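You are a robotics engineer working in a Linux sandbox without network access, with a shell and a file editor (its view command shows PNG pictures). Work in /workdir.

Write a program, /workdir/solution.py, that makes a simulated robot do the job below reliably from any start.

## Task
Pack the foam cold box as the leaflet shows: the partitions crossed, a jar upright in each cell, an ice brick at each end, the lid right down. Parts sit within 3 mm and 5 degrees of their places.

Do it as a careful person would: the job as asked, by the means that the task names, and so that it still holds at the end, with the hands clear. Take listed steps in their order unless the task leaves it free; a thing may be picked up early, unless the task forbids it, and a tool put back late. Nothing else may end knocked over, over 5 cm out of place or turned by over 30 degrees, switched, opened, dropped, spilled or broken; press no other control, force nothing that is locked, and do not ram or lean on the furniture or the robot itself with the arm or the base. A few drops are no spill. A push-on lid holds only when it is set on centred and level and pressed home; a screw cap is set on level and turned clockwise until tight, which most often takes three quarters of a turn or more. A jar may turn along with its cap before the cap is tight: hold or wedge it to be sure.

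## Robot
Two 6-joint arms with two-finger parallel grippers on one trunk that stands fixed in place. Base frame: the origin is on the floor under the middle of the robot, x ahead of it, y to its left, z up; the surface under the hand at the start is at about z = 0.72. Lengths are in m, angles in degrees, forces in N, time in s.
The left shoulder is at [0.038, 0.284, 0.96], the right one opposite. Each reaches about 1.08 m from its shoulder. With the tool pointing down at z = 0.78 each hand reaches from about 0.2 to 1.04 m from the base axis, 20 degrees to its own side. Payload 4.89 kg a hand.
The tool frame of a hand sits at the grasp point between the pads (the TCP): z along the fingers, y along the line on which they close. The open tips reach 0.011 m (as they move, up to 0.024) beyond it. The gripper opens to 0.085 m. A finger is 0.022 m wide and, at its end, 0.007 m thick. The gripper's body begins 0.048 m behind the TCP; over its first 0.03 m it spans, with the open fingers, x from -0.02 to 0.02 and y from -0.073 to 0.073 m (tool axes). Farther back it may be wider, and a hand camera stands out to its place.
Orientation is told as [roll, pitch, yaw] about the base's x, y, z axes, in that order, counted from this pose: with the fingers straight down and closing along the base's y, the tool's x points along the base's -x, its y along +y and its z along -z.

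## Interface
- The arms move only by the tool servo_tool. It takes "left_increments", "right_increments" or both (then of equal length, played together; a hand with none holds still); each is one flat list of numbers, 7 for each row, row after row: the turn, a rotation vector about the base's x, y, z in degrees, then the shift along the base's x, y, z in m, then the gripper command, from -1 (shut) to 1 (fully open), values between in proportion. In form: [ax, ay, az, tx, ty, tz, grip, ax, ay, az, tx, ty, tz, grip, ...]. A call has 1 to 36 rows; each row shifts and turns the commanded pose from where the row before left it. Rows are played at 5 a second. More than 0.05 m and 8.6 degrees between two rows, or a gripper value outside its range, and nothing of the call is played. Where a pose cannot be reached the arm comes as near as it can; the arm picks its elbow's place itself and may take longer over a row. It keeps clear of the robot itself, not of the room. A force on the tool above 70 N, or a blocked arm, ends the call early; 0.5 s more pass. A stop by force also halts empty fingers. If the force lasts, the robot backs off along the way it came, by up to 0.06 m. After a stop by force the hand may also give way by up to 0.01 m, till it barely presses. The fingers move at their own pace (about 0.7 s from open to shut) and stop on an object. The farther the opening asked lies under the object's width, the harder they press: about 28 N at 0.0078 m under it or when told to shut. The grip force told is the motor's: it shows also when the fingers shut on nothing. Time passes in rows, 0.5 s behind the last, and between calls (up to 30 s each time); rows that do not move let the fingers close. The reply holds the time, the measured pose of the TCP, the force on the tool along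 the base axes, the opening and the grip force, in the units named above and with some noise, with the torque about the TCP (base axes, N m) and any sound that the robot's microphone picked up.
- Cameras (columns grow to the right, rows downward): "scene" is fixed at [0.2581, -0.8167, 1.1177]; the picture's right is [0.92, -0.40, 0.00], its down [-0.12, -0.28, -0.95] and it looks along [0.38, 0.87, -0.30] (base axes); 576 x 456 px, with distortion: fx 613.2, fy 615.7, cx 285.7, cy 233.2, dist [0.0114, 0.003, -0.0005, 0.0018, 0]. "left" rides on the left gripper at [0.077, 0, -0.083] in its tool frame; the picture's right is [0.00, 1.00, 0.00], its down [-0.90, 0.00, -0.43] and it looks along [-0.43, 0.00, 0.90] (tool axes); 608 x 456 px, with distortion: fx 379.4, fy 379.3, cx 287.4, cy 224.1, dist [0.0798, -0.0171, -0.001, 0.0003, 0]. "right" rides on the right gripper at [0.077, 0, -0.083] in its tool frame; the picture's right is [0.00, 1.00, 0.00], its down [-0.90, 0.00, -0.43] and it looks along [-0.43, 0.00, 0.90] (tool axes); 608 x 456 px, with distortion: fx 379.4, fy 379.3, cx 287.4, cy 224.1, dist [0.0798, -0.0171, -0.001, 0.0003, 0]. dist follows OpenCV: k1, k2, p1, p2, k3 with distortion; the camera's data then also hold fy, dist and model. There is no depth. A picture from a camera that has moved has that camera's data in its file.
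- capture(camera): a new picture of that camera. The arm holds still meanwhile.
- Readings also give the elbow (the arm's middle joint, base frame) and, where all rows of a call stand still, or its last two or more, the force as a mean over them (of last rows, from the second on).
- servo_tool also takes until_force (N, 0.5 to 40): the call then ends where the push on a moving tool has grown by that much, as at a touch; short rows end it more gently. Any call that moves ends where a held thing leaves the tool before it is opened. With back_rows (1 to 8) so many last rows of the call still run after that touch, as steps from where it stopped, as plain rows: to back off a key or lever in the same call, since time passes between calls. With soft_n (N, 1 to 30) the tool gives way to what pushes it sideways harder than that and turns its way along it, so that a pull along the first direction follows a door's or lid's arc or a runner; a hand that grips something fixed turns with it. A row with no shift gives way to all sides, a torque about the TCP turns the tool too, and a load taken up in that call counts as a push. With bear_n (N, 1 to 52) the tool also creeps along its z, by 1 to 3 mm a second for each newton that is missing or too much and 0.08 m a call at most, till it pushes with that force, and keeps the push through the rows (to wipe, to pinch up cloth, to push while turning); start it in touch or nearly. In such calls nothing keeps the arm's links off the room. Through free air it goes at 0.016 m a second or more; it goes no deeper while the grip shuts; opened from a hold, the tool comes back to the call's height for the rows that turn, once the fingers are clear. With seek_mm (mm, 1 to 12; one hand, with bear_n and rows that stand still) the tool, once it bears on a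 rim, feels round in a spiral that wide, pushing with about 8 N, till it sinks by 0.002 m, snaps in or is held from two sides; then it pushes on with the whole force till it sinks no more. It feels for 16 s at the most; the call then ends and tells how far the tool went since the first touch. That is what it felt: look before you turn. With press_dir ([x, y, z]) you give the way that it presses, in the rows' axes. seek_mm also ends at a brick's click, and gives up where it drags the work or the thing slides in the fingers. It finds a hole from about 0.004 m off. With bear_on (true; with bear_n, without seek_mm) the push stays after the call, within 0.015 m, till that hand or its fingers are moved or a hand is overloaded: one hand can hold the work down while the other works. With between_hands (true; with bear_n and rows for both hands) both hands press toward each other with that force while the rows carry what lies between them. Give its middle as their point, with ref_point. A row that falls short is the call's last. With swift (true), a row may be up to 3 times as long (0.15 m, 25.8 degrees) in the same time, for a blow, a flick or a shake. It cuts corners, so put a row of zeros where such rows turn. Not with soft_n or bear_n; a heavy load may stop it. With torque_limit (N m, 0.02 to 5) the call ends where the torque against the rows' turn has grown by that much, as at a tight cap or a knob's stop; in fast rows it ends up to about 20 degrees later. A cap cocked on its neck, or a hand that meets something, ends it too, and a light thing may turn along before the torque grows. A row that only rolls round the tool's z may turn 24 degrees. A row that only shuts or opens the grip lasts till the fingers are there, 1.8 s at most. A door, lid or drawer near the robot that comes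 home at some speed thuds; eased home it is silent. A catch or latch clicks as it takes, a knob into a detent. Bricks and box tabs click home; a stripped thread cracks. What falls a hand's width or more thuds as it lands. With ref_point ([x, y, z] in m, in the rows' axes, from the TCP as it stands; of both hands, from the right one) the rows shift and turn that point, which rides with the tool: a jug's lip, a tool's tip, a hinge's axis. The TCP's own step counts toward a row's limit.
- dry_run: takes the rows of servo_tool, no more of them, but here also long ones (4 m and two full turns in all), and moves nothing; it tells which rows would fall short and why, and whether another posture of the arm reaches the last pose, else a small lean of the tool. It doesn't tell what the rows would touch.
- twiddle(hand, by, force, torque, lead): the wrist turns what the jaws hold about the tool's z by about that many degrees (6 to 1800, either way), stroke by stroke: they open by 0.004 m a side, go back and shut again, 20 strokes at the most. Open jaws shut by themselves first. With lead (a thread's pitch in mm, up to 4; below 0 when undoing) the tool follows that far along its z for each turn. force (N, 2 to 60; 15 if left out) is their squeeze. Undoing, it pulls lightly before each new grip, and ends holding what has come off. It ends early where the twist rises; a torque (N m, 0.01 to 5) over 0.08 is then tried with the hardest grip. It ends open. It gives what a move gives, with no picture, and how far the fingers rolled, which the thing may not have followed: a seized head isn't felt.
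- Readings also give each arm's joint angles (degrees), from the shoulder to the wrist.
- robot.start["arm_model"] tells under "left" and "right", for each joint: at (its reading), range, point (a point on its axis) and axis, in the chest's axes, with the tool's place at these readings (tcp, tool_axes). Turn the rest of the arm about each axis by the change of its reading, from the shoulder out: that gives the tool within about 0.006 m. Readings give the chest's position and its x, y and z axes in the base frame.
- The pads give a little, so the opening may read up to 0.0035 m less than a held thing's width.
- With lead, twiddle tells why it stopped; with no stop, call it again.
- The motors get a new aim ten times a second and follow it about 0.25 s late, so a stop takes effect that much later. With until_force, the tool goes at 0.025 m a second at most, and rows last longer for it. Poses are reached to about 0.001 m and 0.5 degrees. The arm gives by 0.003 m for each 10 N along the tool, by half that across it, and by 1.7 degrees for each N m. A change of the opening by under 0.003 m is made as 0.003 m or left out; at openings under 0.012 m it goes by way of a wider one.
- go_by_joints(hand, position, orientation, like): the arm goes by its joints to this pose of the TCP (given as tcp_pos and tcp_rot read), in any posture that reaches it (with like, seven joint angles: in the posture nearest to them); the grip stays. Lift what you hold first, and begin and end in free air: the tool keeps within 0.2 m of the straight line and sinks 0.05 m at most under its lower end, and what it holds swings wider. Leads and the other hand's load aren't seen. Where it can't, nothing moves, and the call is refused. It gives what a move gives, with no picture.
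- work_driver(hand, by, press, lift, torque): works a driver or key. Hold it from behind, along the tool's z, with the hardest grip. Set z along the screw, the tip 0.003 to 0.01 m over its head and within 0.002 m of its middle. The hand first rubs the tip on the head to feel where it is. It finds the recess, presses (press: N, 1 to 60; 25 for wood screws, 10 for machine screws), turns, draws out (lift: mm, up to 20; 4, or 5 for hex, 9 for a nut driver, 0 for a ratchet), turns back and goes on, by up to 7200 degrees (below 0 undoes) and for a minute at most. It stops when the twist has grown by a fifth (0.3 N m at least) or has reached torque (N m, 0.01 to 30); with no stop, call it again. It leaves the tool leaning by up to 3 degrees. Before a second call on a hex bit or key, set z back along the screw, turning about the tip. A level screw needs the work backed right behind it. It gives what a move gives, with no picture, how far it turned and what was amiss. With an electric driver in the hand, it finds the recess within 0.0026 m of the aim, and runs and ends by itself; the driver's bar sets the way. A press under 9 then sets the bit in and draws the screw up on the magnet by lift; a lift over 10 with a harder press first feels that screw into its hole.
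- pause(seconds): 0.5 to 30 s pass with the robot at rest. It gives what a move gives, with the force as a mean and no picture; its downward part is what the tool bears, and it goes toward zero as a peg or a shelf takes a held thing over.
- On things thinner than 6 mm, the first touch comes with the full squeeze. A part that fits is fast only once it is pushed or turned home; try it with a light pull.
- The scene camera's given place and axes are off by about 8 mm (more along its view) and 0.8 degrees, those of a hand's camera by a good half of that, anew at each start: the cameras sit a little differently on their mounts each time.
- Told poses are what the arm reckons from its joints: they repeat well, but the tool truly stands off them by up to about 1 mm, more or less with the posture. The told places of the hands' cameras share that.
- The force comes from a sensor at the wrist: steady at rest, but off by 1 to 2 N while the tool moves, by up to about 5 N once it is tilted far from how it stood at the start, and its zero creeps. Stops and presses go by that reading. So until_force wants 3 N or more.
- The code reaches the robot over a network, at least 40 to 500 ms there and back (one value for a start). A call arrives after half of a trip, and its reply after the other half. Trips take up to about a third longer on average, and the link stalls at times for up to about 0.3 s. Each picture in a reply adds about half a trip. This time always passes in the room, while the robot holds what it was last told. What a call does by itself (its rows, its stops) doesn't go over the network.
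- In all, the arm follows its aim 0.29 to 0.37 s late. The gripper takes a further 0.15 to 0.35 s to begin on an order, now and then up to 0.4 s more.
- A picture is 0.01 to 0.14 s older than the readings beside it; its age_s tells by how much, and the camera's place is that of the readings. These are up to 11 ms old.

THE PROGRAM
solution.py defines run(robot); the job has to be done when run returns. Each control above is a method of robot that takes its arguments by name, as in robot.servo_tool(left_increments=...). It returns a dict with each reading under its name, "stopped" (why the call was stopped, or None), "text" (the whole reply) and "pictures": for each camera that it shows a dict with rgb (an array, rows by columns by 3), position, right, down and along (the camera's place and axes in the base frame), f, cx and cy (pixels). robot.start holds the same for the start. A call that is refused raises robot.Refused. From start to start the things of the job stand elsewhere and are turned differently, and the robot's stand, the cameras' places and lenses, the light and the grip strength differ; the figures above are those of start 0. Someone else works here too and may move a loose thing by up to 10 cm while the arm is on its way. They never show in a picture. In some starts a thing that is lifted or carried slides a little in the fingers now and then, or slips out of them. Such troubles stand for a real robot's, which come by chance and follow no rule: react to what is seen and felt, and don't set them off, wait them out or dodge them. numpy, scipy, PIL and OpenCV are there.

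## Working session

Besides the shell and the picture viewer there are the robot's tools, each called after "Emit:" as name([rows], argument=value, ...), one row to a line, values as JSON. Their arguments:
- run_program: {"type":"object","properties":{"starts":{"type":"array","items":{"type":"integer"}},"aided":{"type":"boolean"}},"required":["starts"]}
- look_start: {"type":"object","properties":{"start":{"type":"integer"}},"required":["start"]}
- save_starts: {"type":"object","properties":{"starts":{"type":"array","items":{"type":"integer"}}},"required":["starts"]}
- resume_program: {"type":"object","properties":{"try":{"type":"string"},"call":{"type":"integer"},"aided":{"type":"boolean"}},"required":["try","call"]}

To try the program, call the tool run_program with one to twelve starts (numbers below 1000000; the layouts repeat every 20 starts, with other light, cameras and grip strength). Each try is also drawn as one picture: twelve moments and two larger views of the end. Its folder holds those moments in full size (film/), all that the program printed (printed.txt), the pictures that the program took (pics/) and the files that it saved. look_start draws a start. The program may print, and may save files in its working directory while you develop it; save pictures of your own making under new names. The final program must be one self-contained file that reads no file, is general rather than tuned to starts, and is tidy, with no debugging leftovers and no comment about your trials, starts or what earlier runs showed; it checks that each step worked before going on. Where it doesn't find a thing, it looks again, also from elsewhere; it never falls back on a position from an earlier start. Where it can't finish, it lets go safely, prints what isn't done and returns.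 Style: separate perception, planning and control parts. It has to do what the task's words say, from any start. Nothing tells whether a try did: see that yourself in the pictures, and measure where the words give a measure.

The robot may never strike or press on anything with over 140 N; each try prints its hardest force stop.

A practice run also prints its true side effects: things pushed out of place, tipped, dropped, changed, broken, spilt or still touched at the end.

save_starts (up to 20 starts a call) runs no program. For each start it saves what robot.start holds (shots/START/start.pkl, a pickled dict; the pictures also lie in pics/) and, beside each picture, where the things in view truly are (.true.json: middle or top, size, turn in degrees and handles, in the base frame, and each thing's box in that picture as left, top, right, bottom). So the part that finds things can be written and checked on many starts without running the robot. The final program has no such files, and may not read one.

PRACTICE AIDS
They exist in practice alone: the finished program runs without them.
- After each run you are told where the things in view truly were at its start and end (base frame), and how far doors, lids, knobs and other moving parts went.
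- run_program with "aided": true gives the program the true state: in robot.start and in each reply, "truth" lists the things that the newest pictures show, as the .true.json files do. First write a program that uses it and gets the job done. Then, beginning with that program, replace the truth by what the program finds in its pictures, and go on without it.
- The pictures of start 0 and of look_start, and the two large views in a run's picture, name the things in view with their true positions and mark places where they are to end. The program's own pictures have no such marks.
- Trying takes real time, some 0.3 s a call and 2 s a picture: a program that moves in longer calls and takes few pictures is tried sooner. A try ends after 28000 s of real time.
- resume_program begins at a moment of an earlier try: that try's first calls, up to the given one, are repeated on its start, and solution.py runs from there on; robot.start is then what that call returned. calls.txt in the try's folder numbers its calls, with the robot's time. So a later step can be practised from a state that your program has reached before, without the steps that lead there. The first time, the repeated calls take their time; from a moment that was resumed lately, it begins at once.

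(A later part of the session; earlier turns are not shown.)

```bash
cd /workdir && cat src/f_job.py
```

```text
# ============================================================================
# The job.
# ============================================================================

STANDING = np.array([0.006, 0.006, 0.0015, 0.1, 0.1, 4.0])
TRACKING = np.array([0.002, 0.002, 0.0005, 0.1, 0.1, 1.0])


class Packer:
    def __init__(self, robot):
        self.hands = [Hand(robot, "left"), Hand(robot, "right")]
        self.active = self.hands[0]
        self.box = None
        self.packed = {}    # place: pose in the box's frame
        self.undone = list(CONTENTS)
        self.seen = {shape: [] for shape in HANDLING}
        self.homes = {shape: [] for shape in HANDLING}  # where parts were taken from
        self.tried = []     # tool poses from which a part could not be taken
        self.lid_home = None    # where the lid lay when it was first taken
        self.sweep = [(hand, np.array([x, y * hand.outward, TABLE + 0.06])) for x, y in SWEEP for hand in self.hands]

    def other(self, hand):
        return self.hands[hand is self.hands[0]]

    def use(self, hand):
        self.other(hand).park()
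        self.active = hand
        return hand

    def nearer_hand(self, pose):
        return self.hands[int(pose[1, 3] < self.box[1, 3])]

    # ---- The box

    def without_contents(self, view):
        view = view.without_parts()
        for place, pose in self.packed.items():
            if place.shape not in PARTITIONS:
                points = apply(pose, place.shape.points)
                points[:, 2] = np.maximum(points[:, 2], BOX.top)
                view.hide(apply(self.box, points), margin=2)
        return view

    def box_guesses(self, hand):
        if self.box is not None:
            yield self.box
        for point in sorted((point for owner, point in self.sweep if owner is hand), key=lambda point: abs(point[1])):
            fits = detect(BOX, hand.look_from(viewpoint(point, 0.42)), point, 0.28, leeway=FREE, most=4)
            yield from (facing(on_table(fit.pose), 90) for fit in fits[:2] if fit.support > 0.4)

    def find_box(self, hand):
        """Measures the box from above, searching for it if need be; gives the view and the fit."""
        options = {} if hand.calibrated else dict(leeway=FREE, rises=np.arange(-0.016, 0.017, 0.004), wide=False)
        for guess in self.box_guesses(hand):
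            for _ in range(3):
                view = hand.look_from(box_viewpoint(guess, *OVERHEAD_VIEW))
                fit = spot(BOX, view.without_parts(), guess, **options)
                if fit is None:
                    break
                settled, guess = misplacement(BOX, fit.pose, guess) < 0.02, on_table(fit.pose)
                if settled:
                    self.box = guess
                    return view, fit
        raise Setback("the box is not to be seen")

    def calibrate(self, hand):
        """Finds how the hand's camera truly sits, from views of the box."""
        hand.mount = np.eye(4)
        views, fits = ([item] for item in self.find_box(hand))
        hand.mount, box, misfit = calibrate(views, fits)
        for station in CALIBRATION_VIEWS:
            view = hand.look_from(box_viewpoint(box, *station))
            fit = spot(BOX, view, box, FREE, rises=(-0.003, 0, 0.003), wide=False)
            if fit:
                views.append(view)
                fits.append(fit)
                hand.mount, box, misfit = calibrate(views, fits)
        if len(views) > 4 and misfit > 0.6:
            hand.mount, box, misfit = min((calibrate(views[:left_out] + views[left_out + 1:], fits[:left_out] + fits[left_out + 1:])
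                                           for left_out in range(len(views))), key=lambda result: result[2])
        if len(views) < 4 or misfit > 1.2:
            raise Setback(f"the {hand.side} camera's views of the box disagree")
        self.box, hand.calibrated = box, True

    def track_box(self, hand, view):
        """Updates the box's pose from a near view, else from above; tells whether it still stands where it stood."""
        before = self.box
        fit = spot(SHADED_BOX, self.without_contents(view), before, TRACKING, wide=False)
        if fit is None or misplacement(BOX, fit.pose, before) > 0.005:
            self.find_box(hand)
            return misplacement(BOX, self.box, before) < 0.002
        self.box = on_table(fit.pose)
        return True

    def look_into_box(self, hand):
        """Views from above and aslant, each with the box's pose as it shows there."""
        above, _ = self.find_box(hand)
        views = [(above, self.box)]
        for station in INSPECTION_VIEWS:
            view = hand.look_from(box_viewpoint(self.box, *station))
            fit = spot(BOX, view.without_parts(), self.box, TRACKING, wide=False)
            if fit:
                views.append((view, levelled(fit.pose)))
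        if len(views) < 2:
            raise Setback("the box does not stay in its place")
        return views

    def inspect(self, views):
        """Notes what stands in the box, and which places are not yet right."""
        for place in reversed(CONTENTS):
            if place.shape in PARTITIONS and any(other.shape is JAR for other in self.packed):
                break
            fits = [(box, fit_packed(place.shape, view, box @ place.pose)) for view, box in views]
            pose = consensus(place.shape, [relative(box, fit.pose) for box, fit in fits if fit])
            self.packed.pop(place, None)
            if pose is not None:
                self.packed[place] = pose
        self.undone = [place for place in CONTENTS if place not in self.packed
                       or misplacement(place.shape, self.packed[place], place.pose) > HANDLING[place.shape].tolerance]

    # ---- Finding and taking a part

    def loose(self, pose):
        return not inside(self.box, pose)

    def survey(self, hand, point):
        view = self.use(hand).look_from(viewpoint(point, 0.42))
        for shape, poses in self.seen.items():
            if any(place.shape is shape and place not in self.packed for place in CONTENTS + [LID_PLACE]):
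                for fit in detect(shape, view, point, 0.28, leeway=STANDING):
                    if (self.loose(fit.pose) and convincing(shape, fit, view)
                            and all(apart(fit.pose, pose) > 0.03 for pose in poses)):
                        poses.append(at_height(levelled(fit.pose), shape.rest))
        return view

    def sightings(self, shape):
        """Where such a part may be: first as last seen, then from new looks all over the table."""
        poses, stops = self.seen[shape], self.sweep
        if self.homes[shape]:
            stops = sorted(stops, key=lambda stop: np.linalg.norm(stop[1] - self.homes[shape][-1][:3, 3]))
        for stop in [None] + stops:
            if stop:
                view = self.survey(*stop)
                if not poses:
                    self.seek_fallen(shape, view, stop[1])
            poses.sort(key=lambda pose: pose[0, 3])
            while poses:
                yield poses.pop(0)

    def seek_fallen(self, shape, view, point):
        """Notes a lid that lies askew in this view, or stands up a jar or brick that lies there."""
        if shape is LID:
            pose = find_lid([view], point, 0.28)
            if pose is not None:
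                self.note(LID, pose)
        elif shape in (JAR, BRICK) and self.homes[JAR]:
            pose = self.examine(shape, fit_fallen(shape, [view], self.scene(), upright(*point), 0.22, 0.28, loose=True))
            if pose is not None:
                self.stand_up(shape, pose)

    def forget(self, shape, pose):
        self.seen[shape][:] = [other for other in self.seen[shape] if apart(other, pose) > 0.03]

    def note(self, shape, pose):
        self.forget(shape, pose)
        self.seen[shape].append(pose)

    def measure(self, hand, shape, guess):
        """A part's pose from close by, following it if it is not quite at `guess`; None if it isn't seen."""
        handling = HANDLING[shape]
        for _ in range(3):
            station = top_of(shape, guess), handling.distance, 0 if shape.round else wrap(yaw_of(guess) - handling.look_turn)
            if shape is LID:
                pose = find_lid([hand.look_from(viewpoint(*station, lean)) for lean in (0, -28)], guess[:3, 3], 0.16)
            else:
                fit = spot(shape, hand.look_from(viewpoint(*station, 10)), guess, STANDING, wanted=self.loose)
                pose = fit and levelled(fit.pose)
            if pose is None:
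                return None
            if misplacement(shape, pose, guess) < 0.015:
                return upright(*pose[:3, 3]) if shape.round else facing(pose, 15)
            guess = pose
        return None

    def target(self, place, yaw):
        """A place's pose now, turned the way that suits a hand which comes with this yaw."""
        return facing(self.box @ place.pose, np.clip(yaw, -20, 20))

    def choose_lean(self, hand, place, pose):
        target = self.target(place, yaw_of(pose))
        for lean in (0, 10, -10, 18, -18, 26, -26):
            tool = tool_on_part(place.shape, lean)
            if hand.reaches([at_height(pose, CARRY) @ tool, at_height(target, CARRY) @ tool, target @ tool]):
                return lean
        return None

    def grasp(self, hand, shape, pose, lean):
        """Goes down on a part, looking once more on the way, and shuts on it."""
        approach, tool = HANDLING[shape].approach, tool_on_part(shape, lean)
        hand.rise()
        hand.opening = approach
        hand.travel(pose @ upright(z=max(0.045, TRAVEL - (pose @ tool)[2, 3])) @ tool)
        hand.move(pose @ upright(z=0.045) @ tool)
        fit = refine(shape, pose, hand.look(), (0.0007, 0.002, 0.0007, 0.02, 0.02, 1.0), (5, 3, 2.5, 2.5))
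        if fit.support < 0.45 or misplacement(shape, fit.pose, pose) > 0.005:
            raise Setback(f"the {shape.name} is no longer where it was")
        hand.move(fit.pose @ upright(z=0.04) @ tool)
        if not hand.feel_toward(fit.pose @ tool, 6):
            self.tried.append(fit.pose @ tool)
            raise Setback(f"the fingers met something on the way to the {shape.name}")
        self.shut_on(hand, shape, fit.pose, tool)

    def shut_on(self, hand, shape, pose, tool, width=None):
        """Shuts on a part from the tool pose `tool` in its frame, across its usual width or the one given."""
        opening, handling = hand.opening, HANDLING[shape]
        widths, release = ((width - 0.005, width + 0.004), opening) if width else (handling.widths, handling.release)
        for squeeze in handling.squeezes:
            hand.set_opening(squeeze)
            if hand.holds(*widths):
                held = np.linalg.inv(tool)
                held[[0, 2], 3] = relative(hand.pose, pose)[[0, 2], 3]
                hand.load = Load(shape, held, pose, release)
                return
            hand.set_opening(opening)
        raise Setback(f"the fingers did not get hold of the {shape.name}")

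    def take(self, place):
        """Finds a part for this place and lifts it; gives the hand that has it."""
        shape = place.shape
        for guess in self.sightings(shape):
            hand = self.use(self.nearer_hand(guess))
            pose = self.measure(hand, shape, guess)
            if pose is not None and shape in (JAR, BRICK):
                self.forget(shape, pose)
                standing, pose = pose, unhindered(shape, pose, self.obstacles(), self.tried)
                if pose is None:
                    self.stand_up(shape, standing)
            lean = None if pose is None else self.choose_lean(hand, place, pose)
            if lean is not None:
                self.note(shape, pose)
                self.grasp(hand, shape, pose, lean)
                self.homes[shape] = [home for home in self.homes[shape] if apart(home, pose) > 0.03] + [pose]
                hand.rise()
                self.forget(shape, pose)
                return hand
        raise Setback(f"no {shape.name} is to be seen within reach")

    # ---- Packing

    def let_go(self, hand):
        """Opens the fingers. A jar's cap may cling to a pad: a fresh grip lower down frees it."""
        load, hand.load = hand.load, None
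        pose, gap = hand.pose @ load.pose, hand.pose[:3, 1] * (load.release - hand.width) / 2
        hand.set_opening(load.release)
        for _ in range(2):
            if load.shape is JAR and clings(JAR, hand.look(), pose, gap):
                hand.lower(upright(z=-0.002) @ hand.aim, 8)
                hand.set_opening(0)
                hand.set_opening(load.release)
            else:
                break

    def put_back(self, hand):
        """Sets the load down at its origin, or on a free spot if something is in the way there."""
        load, shape = hand.load, hand.load.shape
        others = (pose for pose in self.resting_poses(hand) if apart(pose, load.origin) > 0.03) if shape in (JAR, BRICK) else ()
        for pose in itertools.islice(itertools.chain([load.origin], others), 4):
            tool, foot = pose @ np.linalg.inv(load.pose), foot_of(shape, pose)
            hand.travel(upright(z=CARRY - foot) @ tool)
            hand.lower(upright(z=-0.002 if shape in PARTITIONS else TABLE - 0.006 - foot) @ tool, 5)
            if foot_of(shape, hand.pose @ load.pose) < foot + 0.025:
                break
        self.let_go(hand)
        if shape is LID or tilt_of(pose) < 1:
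            self.note(shape, pose)

    def push_home(self, hand, shape, pose, lean, forces):
        """Presses on a part that should stand at `pose`; tells whether it is then felt to be right down."""
        summit = shape.points[:, 2].max()
        tool = pose @ pointing((HANDLING[shape].along, 0, summit), 0, lean) @ upright(z=-tip_length(0))
        return any(abs(hand.press(tool, force) - pose[2, 3] - summit) < 0.002 for force in forces)

    def insert(self, hand, place):
        load, shape = hand.load, place.shape
        taken_at = yaw_of(load.origin)

        def tool_for(height, shift=(0, 0)):
            target = self.target(place, taken_at) @ upright(*shift)
            return at_height(target, height) @ np.linalg.inv(load.pose)

        for shift in [(0, 0), (0, 0), (0.0015, 0), (-0.0015, 0), (0, 0.0015), (0, -0.0015)]:
            hand.travel(tool_for(CARRY))
            view = hand.look()
            if shape not in PARTITIONS:
                fit = fit_held(shape, view, hand.pose @ load.pose)
                if fit.support < 0.55:
                    raise Setback(f"the {shape.name} sits badly in the fingers")
                load.pose = relative(hand.pose, fit.pose)
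            hand.hide_load(view)
            if not self.track_box(hand, view):
                continue
            hand.move(tool_for(CARRY - 0.004, shift))
            descend = hand.lower if shape in PARTITIONS else hand.set_down
            touched = descend(tool_for(TABLE + FLOOR - 0.006, shift), 6)
            excess = (hand.pose @ load.pose)[2, 3] - TABLE - FLOOR
            if touched and excess < 0.022:
                self.let_go(hand)
                if shape in PARTITIONS and excess > 0.002:
                    if not self.push_home(hand, shape, self.target(place, taken_at), hand.lean, (8, 16)):
                        raise Setback(f"the {shape.name} is not right down")
                return
        raise Setback(f"the {shape.name} does not go in")

    def reseat(self, hand, place):
        """Shifts a part that stands in its cell, but not in the middle of it."""
        shape = place.shape
        target = self.target(place, 0)
        pose = facing(self.box @ self.packed[place], yaw_of(target))
        tool = tool_on_part(shape, self.choose_lean(hand, place, pose) or 0)
        hand.rise()
        hand.opening = HANDLING[shape].release
        hand.travel(at_height(pose @ tool, TRAVEL))
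        if hand.lower(pose @ tool, 5):
            hand.move(upright(z=0.001) @ hand.aim)
        self.shut_on(hand, shape, pose, tool)
        tool = np.linalg.inv(hand.load.pose)
        hand.move(upright(z=0.004) @ pose @ tool)
        hand.move(upright(z=0.004) @ target @ tool)
        hand.set_down(upright(z=-0.005) @ target @ tool, 5)
        self.let_go(hand)

    # ---- A jar or brick that has fallen over

    def scene(self):
        return [(BOX, self.box), *[(place.shape, self.box @ pose) for place, pose in self.packed.items()],
                *[(shape, pose) for shape, poses in self.seen.items() for pose in poses]]

    def obstacles(self):
        return cloud(self.scene(), 0.004)[0]

    def examine(self, shape, guess):
        """The pose of a part seen lying at about `guess`, from three sides; None if there is none."""
        for _ in range(2):
            if guess is None:
                break
            hand, centre = self.use(self.nearer_hand(guess)), apply(guess, shape.middle)
            views = [hand.look_from(viewpoint(centre, *station)) for station in FALLEN_VIEWS]
            guess = fit_fallen(shape, views, self.scene(), upright(*centre), 0.05, 0.05, self.loose(upright(*centre)))
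            if guess is not None and np.linalg.norm(apply(guess, shape.middle) - centre) < 0.05:
                return sharpen(shape, guess, views)
        return None

    def choose_pickup(self, shape, pose):
        """A hand and its grip: if possible one from which the part can be stood up, else any that shifts it."""
        near = self.nearer_hand(pose)
        for margin in (0.001, -0.002):
            grips = list(itertools.islice(pickups(shape, pose, self.obstacles(), self.tried, margin), 80))
            for hand, choosy in ((near, True), (self.other(near), True), (near, False)):
                usable = (grip for grip in grips if not choosy or handovers(shape, grip, hand.outward) is not None)
                for grip in itertools.islice(usable, 8):
                    if self.use(hand).reaches([upright(z=0.12) @ pose @ grip.tool, pose @ grip.tool]):
                        return hand, grip
        return None, None

    def free_spots(self, shape):
        """Where there may be room for a part: where others were taken from, beside those and in front of the box."""
        def amid(*shapes):
            return np.mean([home[:3, 3] for kind in shapes for home in self.homes[kind]], axis=0)

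        spots = list(self.homes[shape])
        if self.homes[JAR]:
            spots += [upright(*amid(JAR), yaw) for yaw in (0, 90)]
        front = min(home[0, 3] for homes in self.homes.values() for home in homes)
        spots += [upright(x, self.box[1, 3] + y, TABLE, 90) for x in (front, front - 0.03) for y in (-0.04, 0.04)]
        rack = upright(*amid(*PARTITIONS), yaw_of(self.homes[SHORT_CARD][0]))
        return spots + [rack @ upright(x, 0, 0, 90) for x in (-0.1, 0.1)]

    def resting_poses(self, hand):
        """Where the hand can set its jar or brick down, the best first."""
        shape, grip = hand.load.shape, Grip(np.linalg.inv(hand.load.pose), hand.width, hand.load.release, 0)
        for pose in resting_places(shape, grip, self.free_spots(shape), self.obstacles()):
            if hand.reaches([upright(z=CARRY - TABLE) @ pose @ grip.tool, pose @ grip.tool]):
                yield pose

    def choose_resting_place(self, hand):
        pose = next(self.resting_poses(hand), None)
        if pose is None:
            raise Setback(f"there is no room for the {hand.load.shape.name}")
        hand.load.origin = pose

    def close_in(self, hand, shape, pose, grip, standoff):
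        """Comes at a part along the fingers and shuts on it; backs off if that fails."""
        tool = pose @ grip.tool
        hand.opening = grip.opening
        hand.travel(tool @ upright(z=-standoff))
        try:
            if not hand.feel_toward(tool, 5):
                raise Setback(f"the fingers met something on the way to the fallen {shape.name}")
            self.shut_on(hand, shape, pose, grip.tool, grip.width)
        except Setback:
            self.tried.append(tool)
            hand.move(tool @ upright(z=-standoff))
            raise

    def hand_over(self, giver, grip, turn):
        """Has the other hand take the part by this grip, above where it is to stand; gives that hand."""
        taker, load = self.other(giver), giver.load
        giver.move(at_height(giver.aim, max(giver.aim[2, 3], TABLE + 0.18)))
        for share in (0, 0.5, 1):
            pose = upright(*(1 - share) * load.origin[:2, 3] + (share * 0.58, 0), TABLE + 0.18) @ turn
            if giver.reaches([pose @ np.linalg.inv(load.pose)]):
                giver.travel(pose @ np.linalg.inv(load.pose))
                if taker.reaches([pose @ grip.tool]):
                    break
        else:
            raise Setback(f"the hands cannot pass the {load.shape.name}")
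        self.close_in(taker, load.shape, pose, grip, 0.07)
        giver.load = None
        giver.set_opening(load.release)
        giver.move(giver.aim @ upright(z=-0.08))
        self.choose_resting_place(self.use(taker))
        return taker

    def drag(self, shape, pose):
        """Draws a part away from what it lies against with the finger tips; gives where it should then be."""
        hand, points = self.use(self.nearer_hand(pose)), apply(pose, shape.skin(0.004)[0])
        top = points[points[:, 2] > points[:, 2].max() - 0.004].mean(axis=0)
        away = way_out(shape, pose, self.obstacles())
        if away is None:
            return None
        tool = pointing(top + (0, 0, tip_length(0)), wrap(np.degrees(np.arctan2(away[1], away[0]))))
        if not hand.reaches([at_height(tool, TRAVEL), tool]):
            return None
        hand.rise()
        hand.opening = 0
        hand.travel(at_height(tool, TRAVEL))
        hand.lower(upright(z=-0.012) @ tool, 4)
        hand.lower(frame(0.028 * away) @ hand.aim, 15)
        hand.rise()
        return frame(0.028 * away) @ pose

    def stand_up(self, shape, pose):
        """Picks up a part that lies at `pose` and stands it on a free spot; tells whether it could be got at."""
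        hand, grip = self.choose_pickup(shape, pose)
        if hand is None and self.loose(pose @ frame(shape.middle)):
            pose = self.examine(shape, self.drag(shape, pose))
            hand, grip = (None, None) if pose is None else self.choose_pickup(shape, pose)
        if hand is None:
            return False
        tool = pose @ grip.tool
        self.close_in(hand, shape, pose, grip, max(0.05, (tool[2, 3] - TRAVEL) / tool[2, 2]))
        hand.rise()
        self.choose_resting_place(hand)
        for passing in handovers(shape, grip, hand.outward) or []:
            hand = self.hand_over(hand, *passing)
        self.put_back(hand)
        return True

    def empty_out(self, views):
        """Takes out a jar or brick that has fallen into the box or against it; tells whether there was one."""
        for shape in (BRICK, JAR):
            if self.homes[shape] and any(place.shape is shape and place not in self.packed for place in CONTENTS):
                guess = fit_fallen(shape, views, self.scene(), self.box, 0.13, 0.085, loose=False)
                near = guess is not None and inside(self.box, guess @ frame(shape.middle), 0.02)
                pose = self.examine(shape, guess) if near else None
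                if pose is not None:
                    if not self.stand_up(shape, pose):
                        raise Setback(f"the fallen {shape.name} cannot be got at")
                    return True
        return False

    # ---- The lid

    def box_unmoved(self, hand):
        """Has the free hand look at the box under the hovering lid."""
        watcher = self.other(hand)
        view = watcher.look_from(viewpoint(top_of(BOX, self.box), 0.42, wrap(yaw_of(self.box), 90 * hand.outward), 35))
        view.hide(apply(hand.pose @ hand.load.pose, LID.points))
        fit = refine(BOX, self.box, self.without_contents(view), TRACKING, (5, 3, 2.5, 2.5))
        return fit.weakest > 0.4 and misplacement(BOX, fit.pose, self.box) < 0.005

    def close_box(self):
        """Sets the lid on and presses it home."""
        if self.active is not self.hands[0]:
            self.find_box(self.use(self.hands[0]))
        hand = self.take(LID_PLACE)
        origin = hand.load.origin
        if self.lid_home is None:
            self.lid_home = origin
        tool = np.linalg.inv(hand.load.pose)
        beside = upright(min(origin[0, 3], self.box[0, 3]), origin[1, 3], CARRY, yaw_of(origin))
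        for _ in range(3):
            hand.travel(beside @ tool)
            target = self.target(LID_PLACE, yaw_of(origin))
            hand.travel(at_height(target, CARRY + 0.04) @ tool)
            if self.box_unmoved(hand):
                break
            hand.travel(beside @ tool)
            self.find_box(self.other(hand))
            self.other(hand).park()
        else:
            raise Setback("the box does not stay in its place")
        hand.move(at_height(target, CARRY) @ tool)
        hand.lower(at_height(target, TABLE + BOX.top + 0.001) @ tool, 4)
        self.let_go(hand)
        if not self.push_home(hand, LID, target, hand.lean, (25, 40)):
            raise Setback("the lid is not right down")

    def clear_box(self):
        """Takes a lid that has come to lie on or against the box back to where it lay at first."""
        hand, seat = self.use(self.nearer_hand(self.lid_home)), self.box @ LID_PLACE.pose
        pose = self.measure(hand, LID, frame(0.25 * (self.lid_home[:3, 3] - seat[:3, 3])) @ seat)
        if pose is None:
            return
        self.seen[LID][:] = [pose]
        if apart(pose, self.lid_home) > 0.03 and clearance(LID, pose, cloud([(BOX, self.box)], 0.004)[0]) < 0.03:
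            self.grasp(hand, LID, pose, self.choose_lean(hand, LID_PLACE, pose) or 0)
            self.seen[LID].clear()
            hand.load.origin = facing(self.lid_home, np.clip(yaw_of(pose), -20, 20))
            self.put_back(hand)

    # ---- The whole

    def step(self):
        """Looks at how things stand and does the next thing; tells whether that finished the job."""
        for hand in reversed(self.hands):
            if not hand.calibrated:
                self.calibrate(self.use(hand))
        if self.lid_home is not None:
            self.clear_box()
        views = self.look_into_box(self.use(self.active))
        self.inspect(views)
        if self.empty_out([view for view, _ in views]):
            return False
        if not self.undone:
            self.close_box()
            return True
        place = self.undone[0]
        if place in self.packed:
            self.reseat(self.active, place)
        else:
            self.insert(self.take(place), place)
        return False

    def make_safe(self):
        """Sets down whatever is held and lifts the hands clear."""
        for hand in self.hands:
            for _ in range(3):
                try:
                    if hand.load:
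                        self.use(hand)
                        self.put_back(hand)
                    hand.rise()
                    break
                except Setback as setback:
                    print(f"Setback: {setback}.")

    def run(self):
        setbacks, done = Counter(), False
        for _ in range(32):
            try:
                done = self.step()
            except Setback as setback:
                print(f"Setback: {setback}.")
                setbacks[str(setback)] += 1
                self.make_safe()
            if done or any(count > (1 if "to be seen" in text else 4) for text, count in setbacks.items()):
                break
        for hand in self.hands:
            hand.park()
        missing = ", ".join(place.shape.name for place in self.undone + [LID_PLACE])
        print("Done: the box is packed and the lid is right down." if done else f"Not in place: {missing}.")


def run(robot):
    Packer(robot).run()
```

```bash
cd /workdir && cat src/a_geometry.py src/b_shapes.py src/e_control.py
```

```text
import copy
import functools
import itertools
from collections import Counter
from dataclasses import dataclass, field, replace

import cv2
import numpy as np
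from scipy.optimize import least_squares
from scipy.spatial.transform import Rotation

# ============================================================================
# Geometry: poses are 4 x 4 matrices, lengths are in m, angles in degrees.
# ============================================================================

TABLE = 0.72
DOWN = np.diag([-1.0, 1.0, -1.0])
CAMERA_PLACE = np.array([0.077, 0.0, -0.083])
FULL_OPENING = 0.085


def frame(position=(0, 0, 0), rotation=np.eye(3)):
    pose = np.eye(4)
    pose[:3, :3], pose[:3, 3] = rotation, position
    return pose


def upright(x=0.0, y=0.0, z=0.0, yaw=0.0):
    return frame((x, y, z), Rotation.from_euler("z", yaw, degrees=True).as_matrix())


def nudge(step):
    """Pose for a shift step[:3] and a rotation vector step[3:]."""
    return frame(step[:3], cv2.Rodrigues(np.radians(step[3:]))[0])


def apply(pose, points):
    return np.asarray(points) @ pose[:3, :3].T + pose[:3, 3]


def relative(origin, pose):
    return np.linalg.inv(origin) @ pose


def yaw_of(pose):
    return np.degrees(np.arctan2(pose[1, 0], pose[0, 0]))


def tilt_of(pose):
    return np.degrees(np.arccos(np.clip(pose[2, 2], -1, 1)))


def twist_of(tool):
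    """A tool's yaw, apart from its lean."""
    *_, z, w = Rotation.from_matrix(tool[:3, :3] @ DOWN).as_quat(canonical=True)
    return np.degrees(2 * np.arctan2(z, w))


def wrap(angle, about=0.0, period=180.0):
    return (angle - about + period / 2) % period - period / 2 + about


def apart(a, b):
    """Level distance between two poses."""
    return np.linalg.norm(a[:2, 3] - b[:2, 3])


def alike(a, b):
    """1 for equal poses, falling toward 0 as they differ by more than 0.03 m or 40 degrees."""
    change = relative(a, b)
    angle = np.degrees(Rotation.from_matrix(change[:3, :3]).magnitude())
    return np.exp(-(np.linalg.norm(change[:3, 3]) / 0.03) ** 2 - (angle / 40) ** 2)


def levelled(pose):
    return upright(*pose[:3, 3], yaw_of(pose))


def on_table(pose):
    return upright(*pose[:2, 3], TABLE, yaw_of(pose))


def tip_length(opening):
    """How far the finger tips reach beyond the TCP."""
    return np.interp(opening, [0.026, 0.048, 0.06, 0.085], [0.023, 0.022, 0.019, 0.011])


# ============================================================================
# Perception: things are known by the outlines of their convex pieces.
# ============================================================================

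# Mixes of red, green and blue in which a colour stands out from what is round it.
HUES = {"tan": (1.0, -0.5, -0.5), "gold": (-0.6, 1.6, -1.0), "blue": (-1.0, 0.0, 1.0)}
# The least change per pixel that counts as an edge.
EDGE_SLOPE = {"light": 0.022, "tan": 0.012, "gold": 0.012, "blue": 0.016}
# Colours as the logarithms of red and of blue over green: the two ends of each one's range, and its width.
COLOURS = {"gold": ((0.18, -0.55), (0.28, -1.3), 0.12), "orange": ((0.51, -0.22), (0.74, -1.3), 0.115),
           "blue": ((-0.46, 0.37), (-1.0, 0.55), 0.24)}
PAINTS = ["plain", *COLOURS]


def rectangle(half_x, half_y, z):
    return np.array([(x, y, z) for x in (-half_x, half_x) for y in (-half_y, half_y)])


def disc(radius, z):
    angles = np.linspace(0, 2 * np.pi, 48, endpoint=False)
    return np.c_[radius * np.cos(angles), radius * np.sin(angles), np.full(48, z)]


def rounded_block(half_x, half_y, bottom, top, radius):
    octant = np.array([step for step in itertools.product(range(5), repeat=3) if sum(step) == 4], float)
    octant *= radius / np.linalg.norm(octant, axis=1, keepdims=True)
    corner = np.array([half_x, half_y, (top - bottom) / 2]) - radius + octant
    corners = [corner * signs for signs in itertools.product((-1, 1), repeat=3)]
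    return np.vstack(corners) + (0, 0, (top + bottom) / 2)


def card_corners(half):
    profile = [(half - 0.004, 0), (half, 0.004), (half, 0.046), (half - 0.004, 0.05)]
    return np.array([(side * x, y, z) for x, z in profile for side in (-1, 1) for y in (-0.0018, 0.0018)])


@dataclass(eq=False)
class Piece:
    """A convex set of points; `sign` is 1 if it has more of the channel than its surroundings."""
    points: np.ndarray
    channel: str
    sign: int = 1


@dataclass
class Solid:
    """An upright block, or a cylinder if it has no half_y."""
    half_x: float
    half_y: float
    bottom: float
    top: float
    paint: str = "plain"
    x: float = 0.0
    y: float = 0.0

    def distance(self, points):
        """From its surface to the points; negative inside."""
        x, y, z = np.moveaxis(points - (self.x, self.y, (self.bottom + self.top) / 2), -1, 0)
        level = [np.abs(x) - self.half_x, np.abs(y) - self.half_y] if self.half_y else [np.hypot(x, y) - self.half_x]
        beyond = np.array(level + [np.abs(z) - (self.top - self.bottom) / 2])
        return np.linalg.norm(np.maximum(beyond, 0), axis=0) + np.minimum(beyond.max(axis=0), 0)


def distance_to(solids, points):
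    return np.min([solid.distance(points) for solid in solids], axis=0)


def skin(solids, spacing, middle=0.0):
    """Evenly spread points of a body's surface, with their normals and the numbers of their paints."""
    extent = np.max([(abs(solid.x) + solid.half_x, abs(solid.y) + (solid.half_y or solid.half_x),
                      max(solid.top - middle, middle - solid.bottom)) for solid in solids], axis=0)
    axes = [np.arange(-count, count + 1) * spacing for count in np.ceil(extent / spacing)]
    grid = np.stack(np.meshgrid(*axes), -1).reshape(-1, 3) + (0, 0, middle)
    points = grid[np.abs(distance_to(solids, grid) - 1e-6) < spacing / 2]
    normals = np.stack([distance_to(solids, points + step) - distance_to(solids, points - step)
                        for step in np.eye(3) * 1e-4], -1)
    normals /= np.linalg.norm(normals, axis=1, keepdims=True) + 1e-12
    points = points - normals * distance_to(solids, points)[:, None]
    paints = np.array([PAINTS.index(solid.paint) for solid in solids])
    return points, normals, paints[np.argmin([solid.distance(points) for solid in solids], axis=0)]


@dataclass(eq=False)
class Shape:
    """A kind of thing, with its origin under its middle and x along its length."""
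    name: str
    pieces: list
    solids: list
    top: float              # height of its upper face
    rest: float             # where its foot is expected before it is packed
    sure: float             # support from which a fit counts as the thing
    round: bool = False
    rival: object = None    # another shape that this one's outline partly fits
    bulk: object = None     # points that span it, where the pieces don't

    @property
    def points(self):
        return np.vstack([piece.points for piece in self.pieces]) if self.bulk is None else self.bulk

    @property
    def middle(self):
        return np.array([0, 0, self.top / 2])

    @functools.cache
    def skin(self, spacing):
        return skin(self.solids, spacing, self.top / 2)


def top_of(shape, pose):
    return apply(pose, (0, 0, shape.top))


def foot_of(shape, pose):
    """The height of a thing's lowest point."""
    return apply(pose, shape.points)[:, 2].min()


def tipped(shape, pose, roll, pitch):
    """The pose turned about the middle of the thing's top."""
    return pose @ nudge((0, 0, shape.top, roll, pitch, 0)) @ upright(z=-shape.top)


BOX = Shape("box", top=0.07, rest=TABLE, sure=0.66, pieces=[
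    Piece(rectangle(0.1067, 0.0618, 0.07), "light", -1),
    Piece(rectangle(0.1125, 0.0671, 0.07), "light"),
    Piece(rounded_block(0.1254, 0.0804, 0, 0.062, 0.009), "light"),
    *[Piece(rectangle(0.004, 0.0278, 0.0495) + (x, y, 0), "light") for x in (-0.072, 0.072) for y in (-0.0322, 0.0322)]],
    solids=[Solid(0.125, 0.08, 0, 0.014)] + [solid for side in (-1, 1) for solid in (
        Solid(0.009, 0.08, 0, 0.061, x=side * 0.116), Solid(0.003, 0.067, 0, 0.07, x=side * 0.11),
        Solid(0.125, 0.009, 0, 0.061, y=side * 0.071), Solid(0.112, 0.003, 0, 0.07, y=side * 0.065),
        Solid(0.004, 0.07, 0, 0.0495, x=side * 0.072))])
SHADED_BOX = replace(BOX, sure=0.54)     # as seen from close by, in the shadow of the hand
LID = Shape("lid", top=0.045, rest=TABLE + 0.009, sure=0.72, rival=BOX, pieces=[
    Piece(rounded_block(0.1251, 0.0801, 0, 0.045, 0.009), "light"),
    Piece(rounded_block(0.0443, 0.0123, 0.054, 0.06, 0.003), "light")],
    solids=[Solid(0.125, 0.08, 0, 0.045), Solid(0.044, 0.012, 0, 0.06)])
LONG_CARD = Shape("long partition", top=0.05, rest=TABLE + 0.009, sure=0.74, pieces=[
    Piece(card_corners(0.0752), "tan")],
    solids=[Solid(0.075, 0.0018, 0, 0.05)])
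SHORT_CARD = Shape("short partition", top=0.05, rest=TABLE + 0.009, sure=0.7, rival=LONG_CARD, pieces=[
    Piece(card_corners(0.0592), "tan")],
    solids=[Solid(0.059, 0.0018, 0, 0.05)])
JAR = Shape("jar", top=0.072, rest=TABLE + 0.004, sure=0.68, round=True, pieces=[
    Piece(np.vstack([disc(0.023, 0.0575), disc(0.023, 0.071), disc(0.0218, 0.0722)]), "gold")],
    bulk=np.vstack([disc(0.025, 0), disc(0.025, 0.05), disc(0.023, 0.072)]),
    solids=[Solid(0.02399, 0, 0, 0.071, "orange"), Solid(0.024, 0, 0.011, 0.041), Solid(0.024, 0, 0.0575, 0.072, "gold")])
FALLEN_JAR = replace(JAR, pieces=[
    *JAR.pieces, Piece(np.vstack([disc(0.022, 0), disc(0.0245, 0.003), disc(0.025, 0.0135)]), "tan")])
BRICK = Shape("ice brick", top=0.066, rest=TABLE + 0.004, sure=0.66, pieces=[
    Piece(rounded_block(0.056, 0.0132, 0, 0.066, 0.005), "blue"),
    Piece(np.vstack([disc(0.008, 0.066), disc(0.008, 0.0706)]), "blue", -1)],
    solids=[Solid(0.0552, 0.0126, 0.0006, 0.0654, "blue"), Solid(0.008, 0, 0.05, 0.0706)])


# ============================================================================
# Control: one arm with its gripper and camera.
# ============================================================================

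class Setback(Exception):
    """A step went wrong in a way that another attempt may mend."""


@dataclass
class Load:
    shape: Shape
    pose: np.ndarray    # in the tool's frame
    origin: np.ndarray  # where it may be set down again
    release: float      # opening to let go


class Hand:
    def __init__(self, robot, side):
        self.robot, self.side = robot, side
        self.outward = 1 if side == "left" else -1
        self.read(robot.start)
        self.aim, self.opening = self.pose, FULL_OPENING
        self.mount, self.calibrated = np.eye(4), False
        self.load = None
        self.parked = False

    def read(self, reply):
        turn = Rotation.from_euler("xyz", reply[self.side + "_tcp_rot"], degrees=True)
        self.pose = frame(reply[self.side + "_tcp_pos"], turn.as_matrix() @ DOWN)
        self.width = reply[self.side + "_gripper_width"]
        self.grip_force = reply[self.side + "_gripper_force"]

    def step(self, start, goal):
        turn = Rotation.from_matrix(goal[:3, :3] @ start[:3, :3].T).as_rotvec(degrees=True)
        return np.append(turn, goal[:3, 3] - start[:3, 3])

    def increments(self, steps):
        command = 2 * self.opening / FULL_OPENING - 1
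        return {self.side + "_increments": [float(value) for step in steps for value in (*step, command)]}

    def play(self, goal, shares, **options):
        """Goes toward `goal` in rows that take these shares of the way; tells why it was stopped, if it was."""
        step, self.parked = self.step(self.aim, goal), False
        for first in range(0, len(shares), 36):
            reply = self.robot.servo_tool(**self.increments(np.outer(shares[first:first + 36], step)), **options)
            self.read(reply)
            if reply["stopped"]:
                if "row's line" in reply["stopped"] and step[3:].any():
                    share = (self.pose[:3, 3] - self.aim[:3, 3]) @ step[3:] / (step[3:] @ step[3:])
                    self.aim = frame(self.aim[:3, 3] + share * step[3:], self.aim[:3, :3])
                else:
                    self.aim = self.pose
                return reply["stopped"]
        self.aim = goal
        return None

    def rest(self, rows=3):
        for _ in range(3):
            if not self.play(self.aim, np.zeros(rows)):
                break

    def set_opening(self, opening):
        if opening != self.opening:
            self.opening = opening
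            self.rest()

    def holds(self, least, greatest=FULL_OPENING):
        if not (least < self.width < greatest and self.grip_force > 0.6):
            self.rest(6)
        return least < self.width < greatest and self.grip_force > 0.6

    def check_load(self):
        if self.load and not self.holds(min(HANDLING[self.load.shape].widths[0], 0.01)):
            name, self.load = self.load.shape.name, None
            raise Setback(f"the {name} slipped out of the fingers")

    def move(self, goal):
        """A straight, smooth move through free air, as near to `goal` as the arm gets."""
        for attempt in range(5):
            step = self.step(self.aim, goal)
            rows = int(np.ceil(1.5 * max(np.linalg.norm(step[3:]) / 0.04, np.linalg.norm(step[:3]) / 8.4, 0.1)))
            times = np.linspace(0, 1, rows + 1)
            stopped = self.play(goal, np.append(np.diff(times ** 2 * (3 - 2 * times)), 0))
            self.check_load()
            if stopped and "left the tool" not in stopped:
                raise Setback(f"the {self.side} arm was {stopped}")
            if not stopped:
                miss = self.step(self.pose, goal)
                if np.linalg.norm(miss[3:]) < 0.0015 and np.linalg.norm(miss[:3]) < 1:
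                    return
                self.aim = self.pose
                if attempt:
                    return

    def lower(self, goal, force, pace=0.005):
        """A slow move that ends at a touch; tells whether there was one."""
        for _ in range(5):
            rows = int(np.linalg.norm(self.step(self.aim, goal)[3:]) / pace) + 1
            stopped = self.play(goal, np.full(rows, 1 / rows), until_force=force)
            if not stopped or "left the tool" not in stopped:
                break
            self.check_load()
        return bool(stopped)

    def feel_toward(self, goal, force):
        """Moves the open fingers round a part; tells whether they got there."""
        return not self.lower(goal, force) or relative(self.pose, goal)[2, 3] < 0.005

    def set_down(self, goal, force):
        """Lowers to a touch, and once more if the arm has strayed sideways on its way."""
        touched = self.lower(goal, force)
        stray = self.pose[:2, 3] - goal[:2, 3]
        if not touched or np.linalg.norm(stray) < 0.0006:
            return touched
        self.move(upright(*-stray, 0.005) @ self.aim)
        return self.lower(upright(*-stray) @ goal, force)

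    def press(self, tool, force):
        """Presses with shut fingers near this pose; gives the height at which they then lightly touch."""
        self.move(upright(z=0.035) @ tool)
        self.set_opening(0)
        self.lower(upright(z=-0.025) @ tool, force, pace=0.0025)
        self.move(upright(z=0.018) @ self.aim)
        self.rest(8)
        if not self.lower(upright(z=-0.008) @ tool, 3.5):
            return -np.inf
        return apply(self.pose, [(side * 0.009, 0, tip_length(0)) for side in (-1, 1)])[:, 2].min()

    def rise(self):
        """Goes straight up till the fingers and their load are above everything."""
        short = TRAVEL - self.aim[2, 3]
        if self.load:
            short = CARRY - foot_of(self.load.shape, self.aim @ self.load.pose)
        if short > 0.002:
            self.move(upright(z=short) @ self.aim)

    def travel(self, goal):
        self.rise()
        for pose in self.route(self.aim, goal):
            self.move(pose)

    @staticmethod
    def route(start, goal):
        """The poses to pass, so that the wrist does not turn the short way round into its stop."""
        if abs(twist_of(goal) - twist_of(start)) < 150:
            return [goal]
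        return [pointing((start[:3, 3] + goal[:3, 3]) / 2, (twist_of(goal) + twist_of(start)) / 2), goal]

    @property
    def lean(self):
        return np.degrees(np.arcsin(-self.aim[2, 0]))

    def park(self):
        if not self.parked:
            self.travel(pointing((0.45, 0.42 * self.outward, TABLE + 0.33)))
            self.parked = True

    def reaches(self, goals):
        """Whether the arm gets to all of these poses with a little to spare."""
        shoulder = np.array([0.04, 0.4 * self.outward, 0])
        path = [self.aim]
        for goal in goals:
            away = (goal[:3, 3] - shoulder) * (1, 1, 0)
            path += self.route(path[-1], frame(0.012 * away / np.linalg.norm(away)) @ goal)
        steps = [self.step(start, goal) for start, goal in zip(path, path[1:])]
        try:
            return "fall short" not in self.robot.dry_run(**self.increments(steps))["text"]
        except self.robot.Refused:
            return False

    def look(self):
        view = View(self.robot.capture(camera=self.side)["pictures"][self.side], self.mount)
        view.hide_fingers(self.pose, self.width)
        return view

    def hide_load(self, view):
        if self.load:
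            points = apply(self.pose @ self.load.pose, self.load.shape.points)
            view.hide(np.vstack([points, points - (0, 0, 0.008)]))

    def look_from(self, tool):
        self.rise()
        if not self.load:
            self.opening = FULL_OPENING
        self.travel(tool)
        view = self.look()
        self.hide_load(view)
        return view
```

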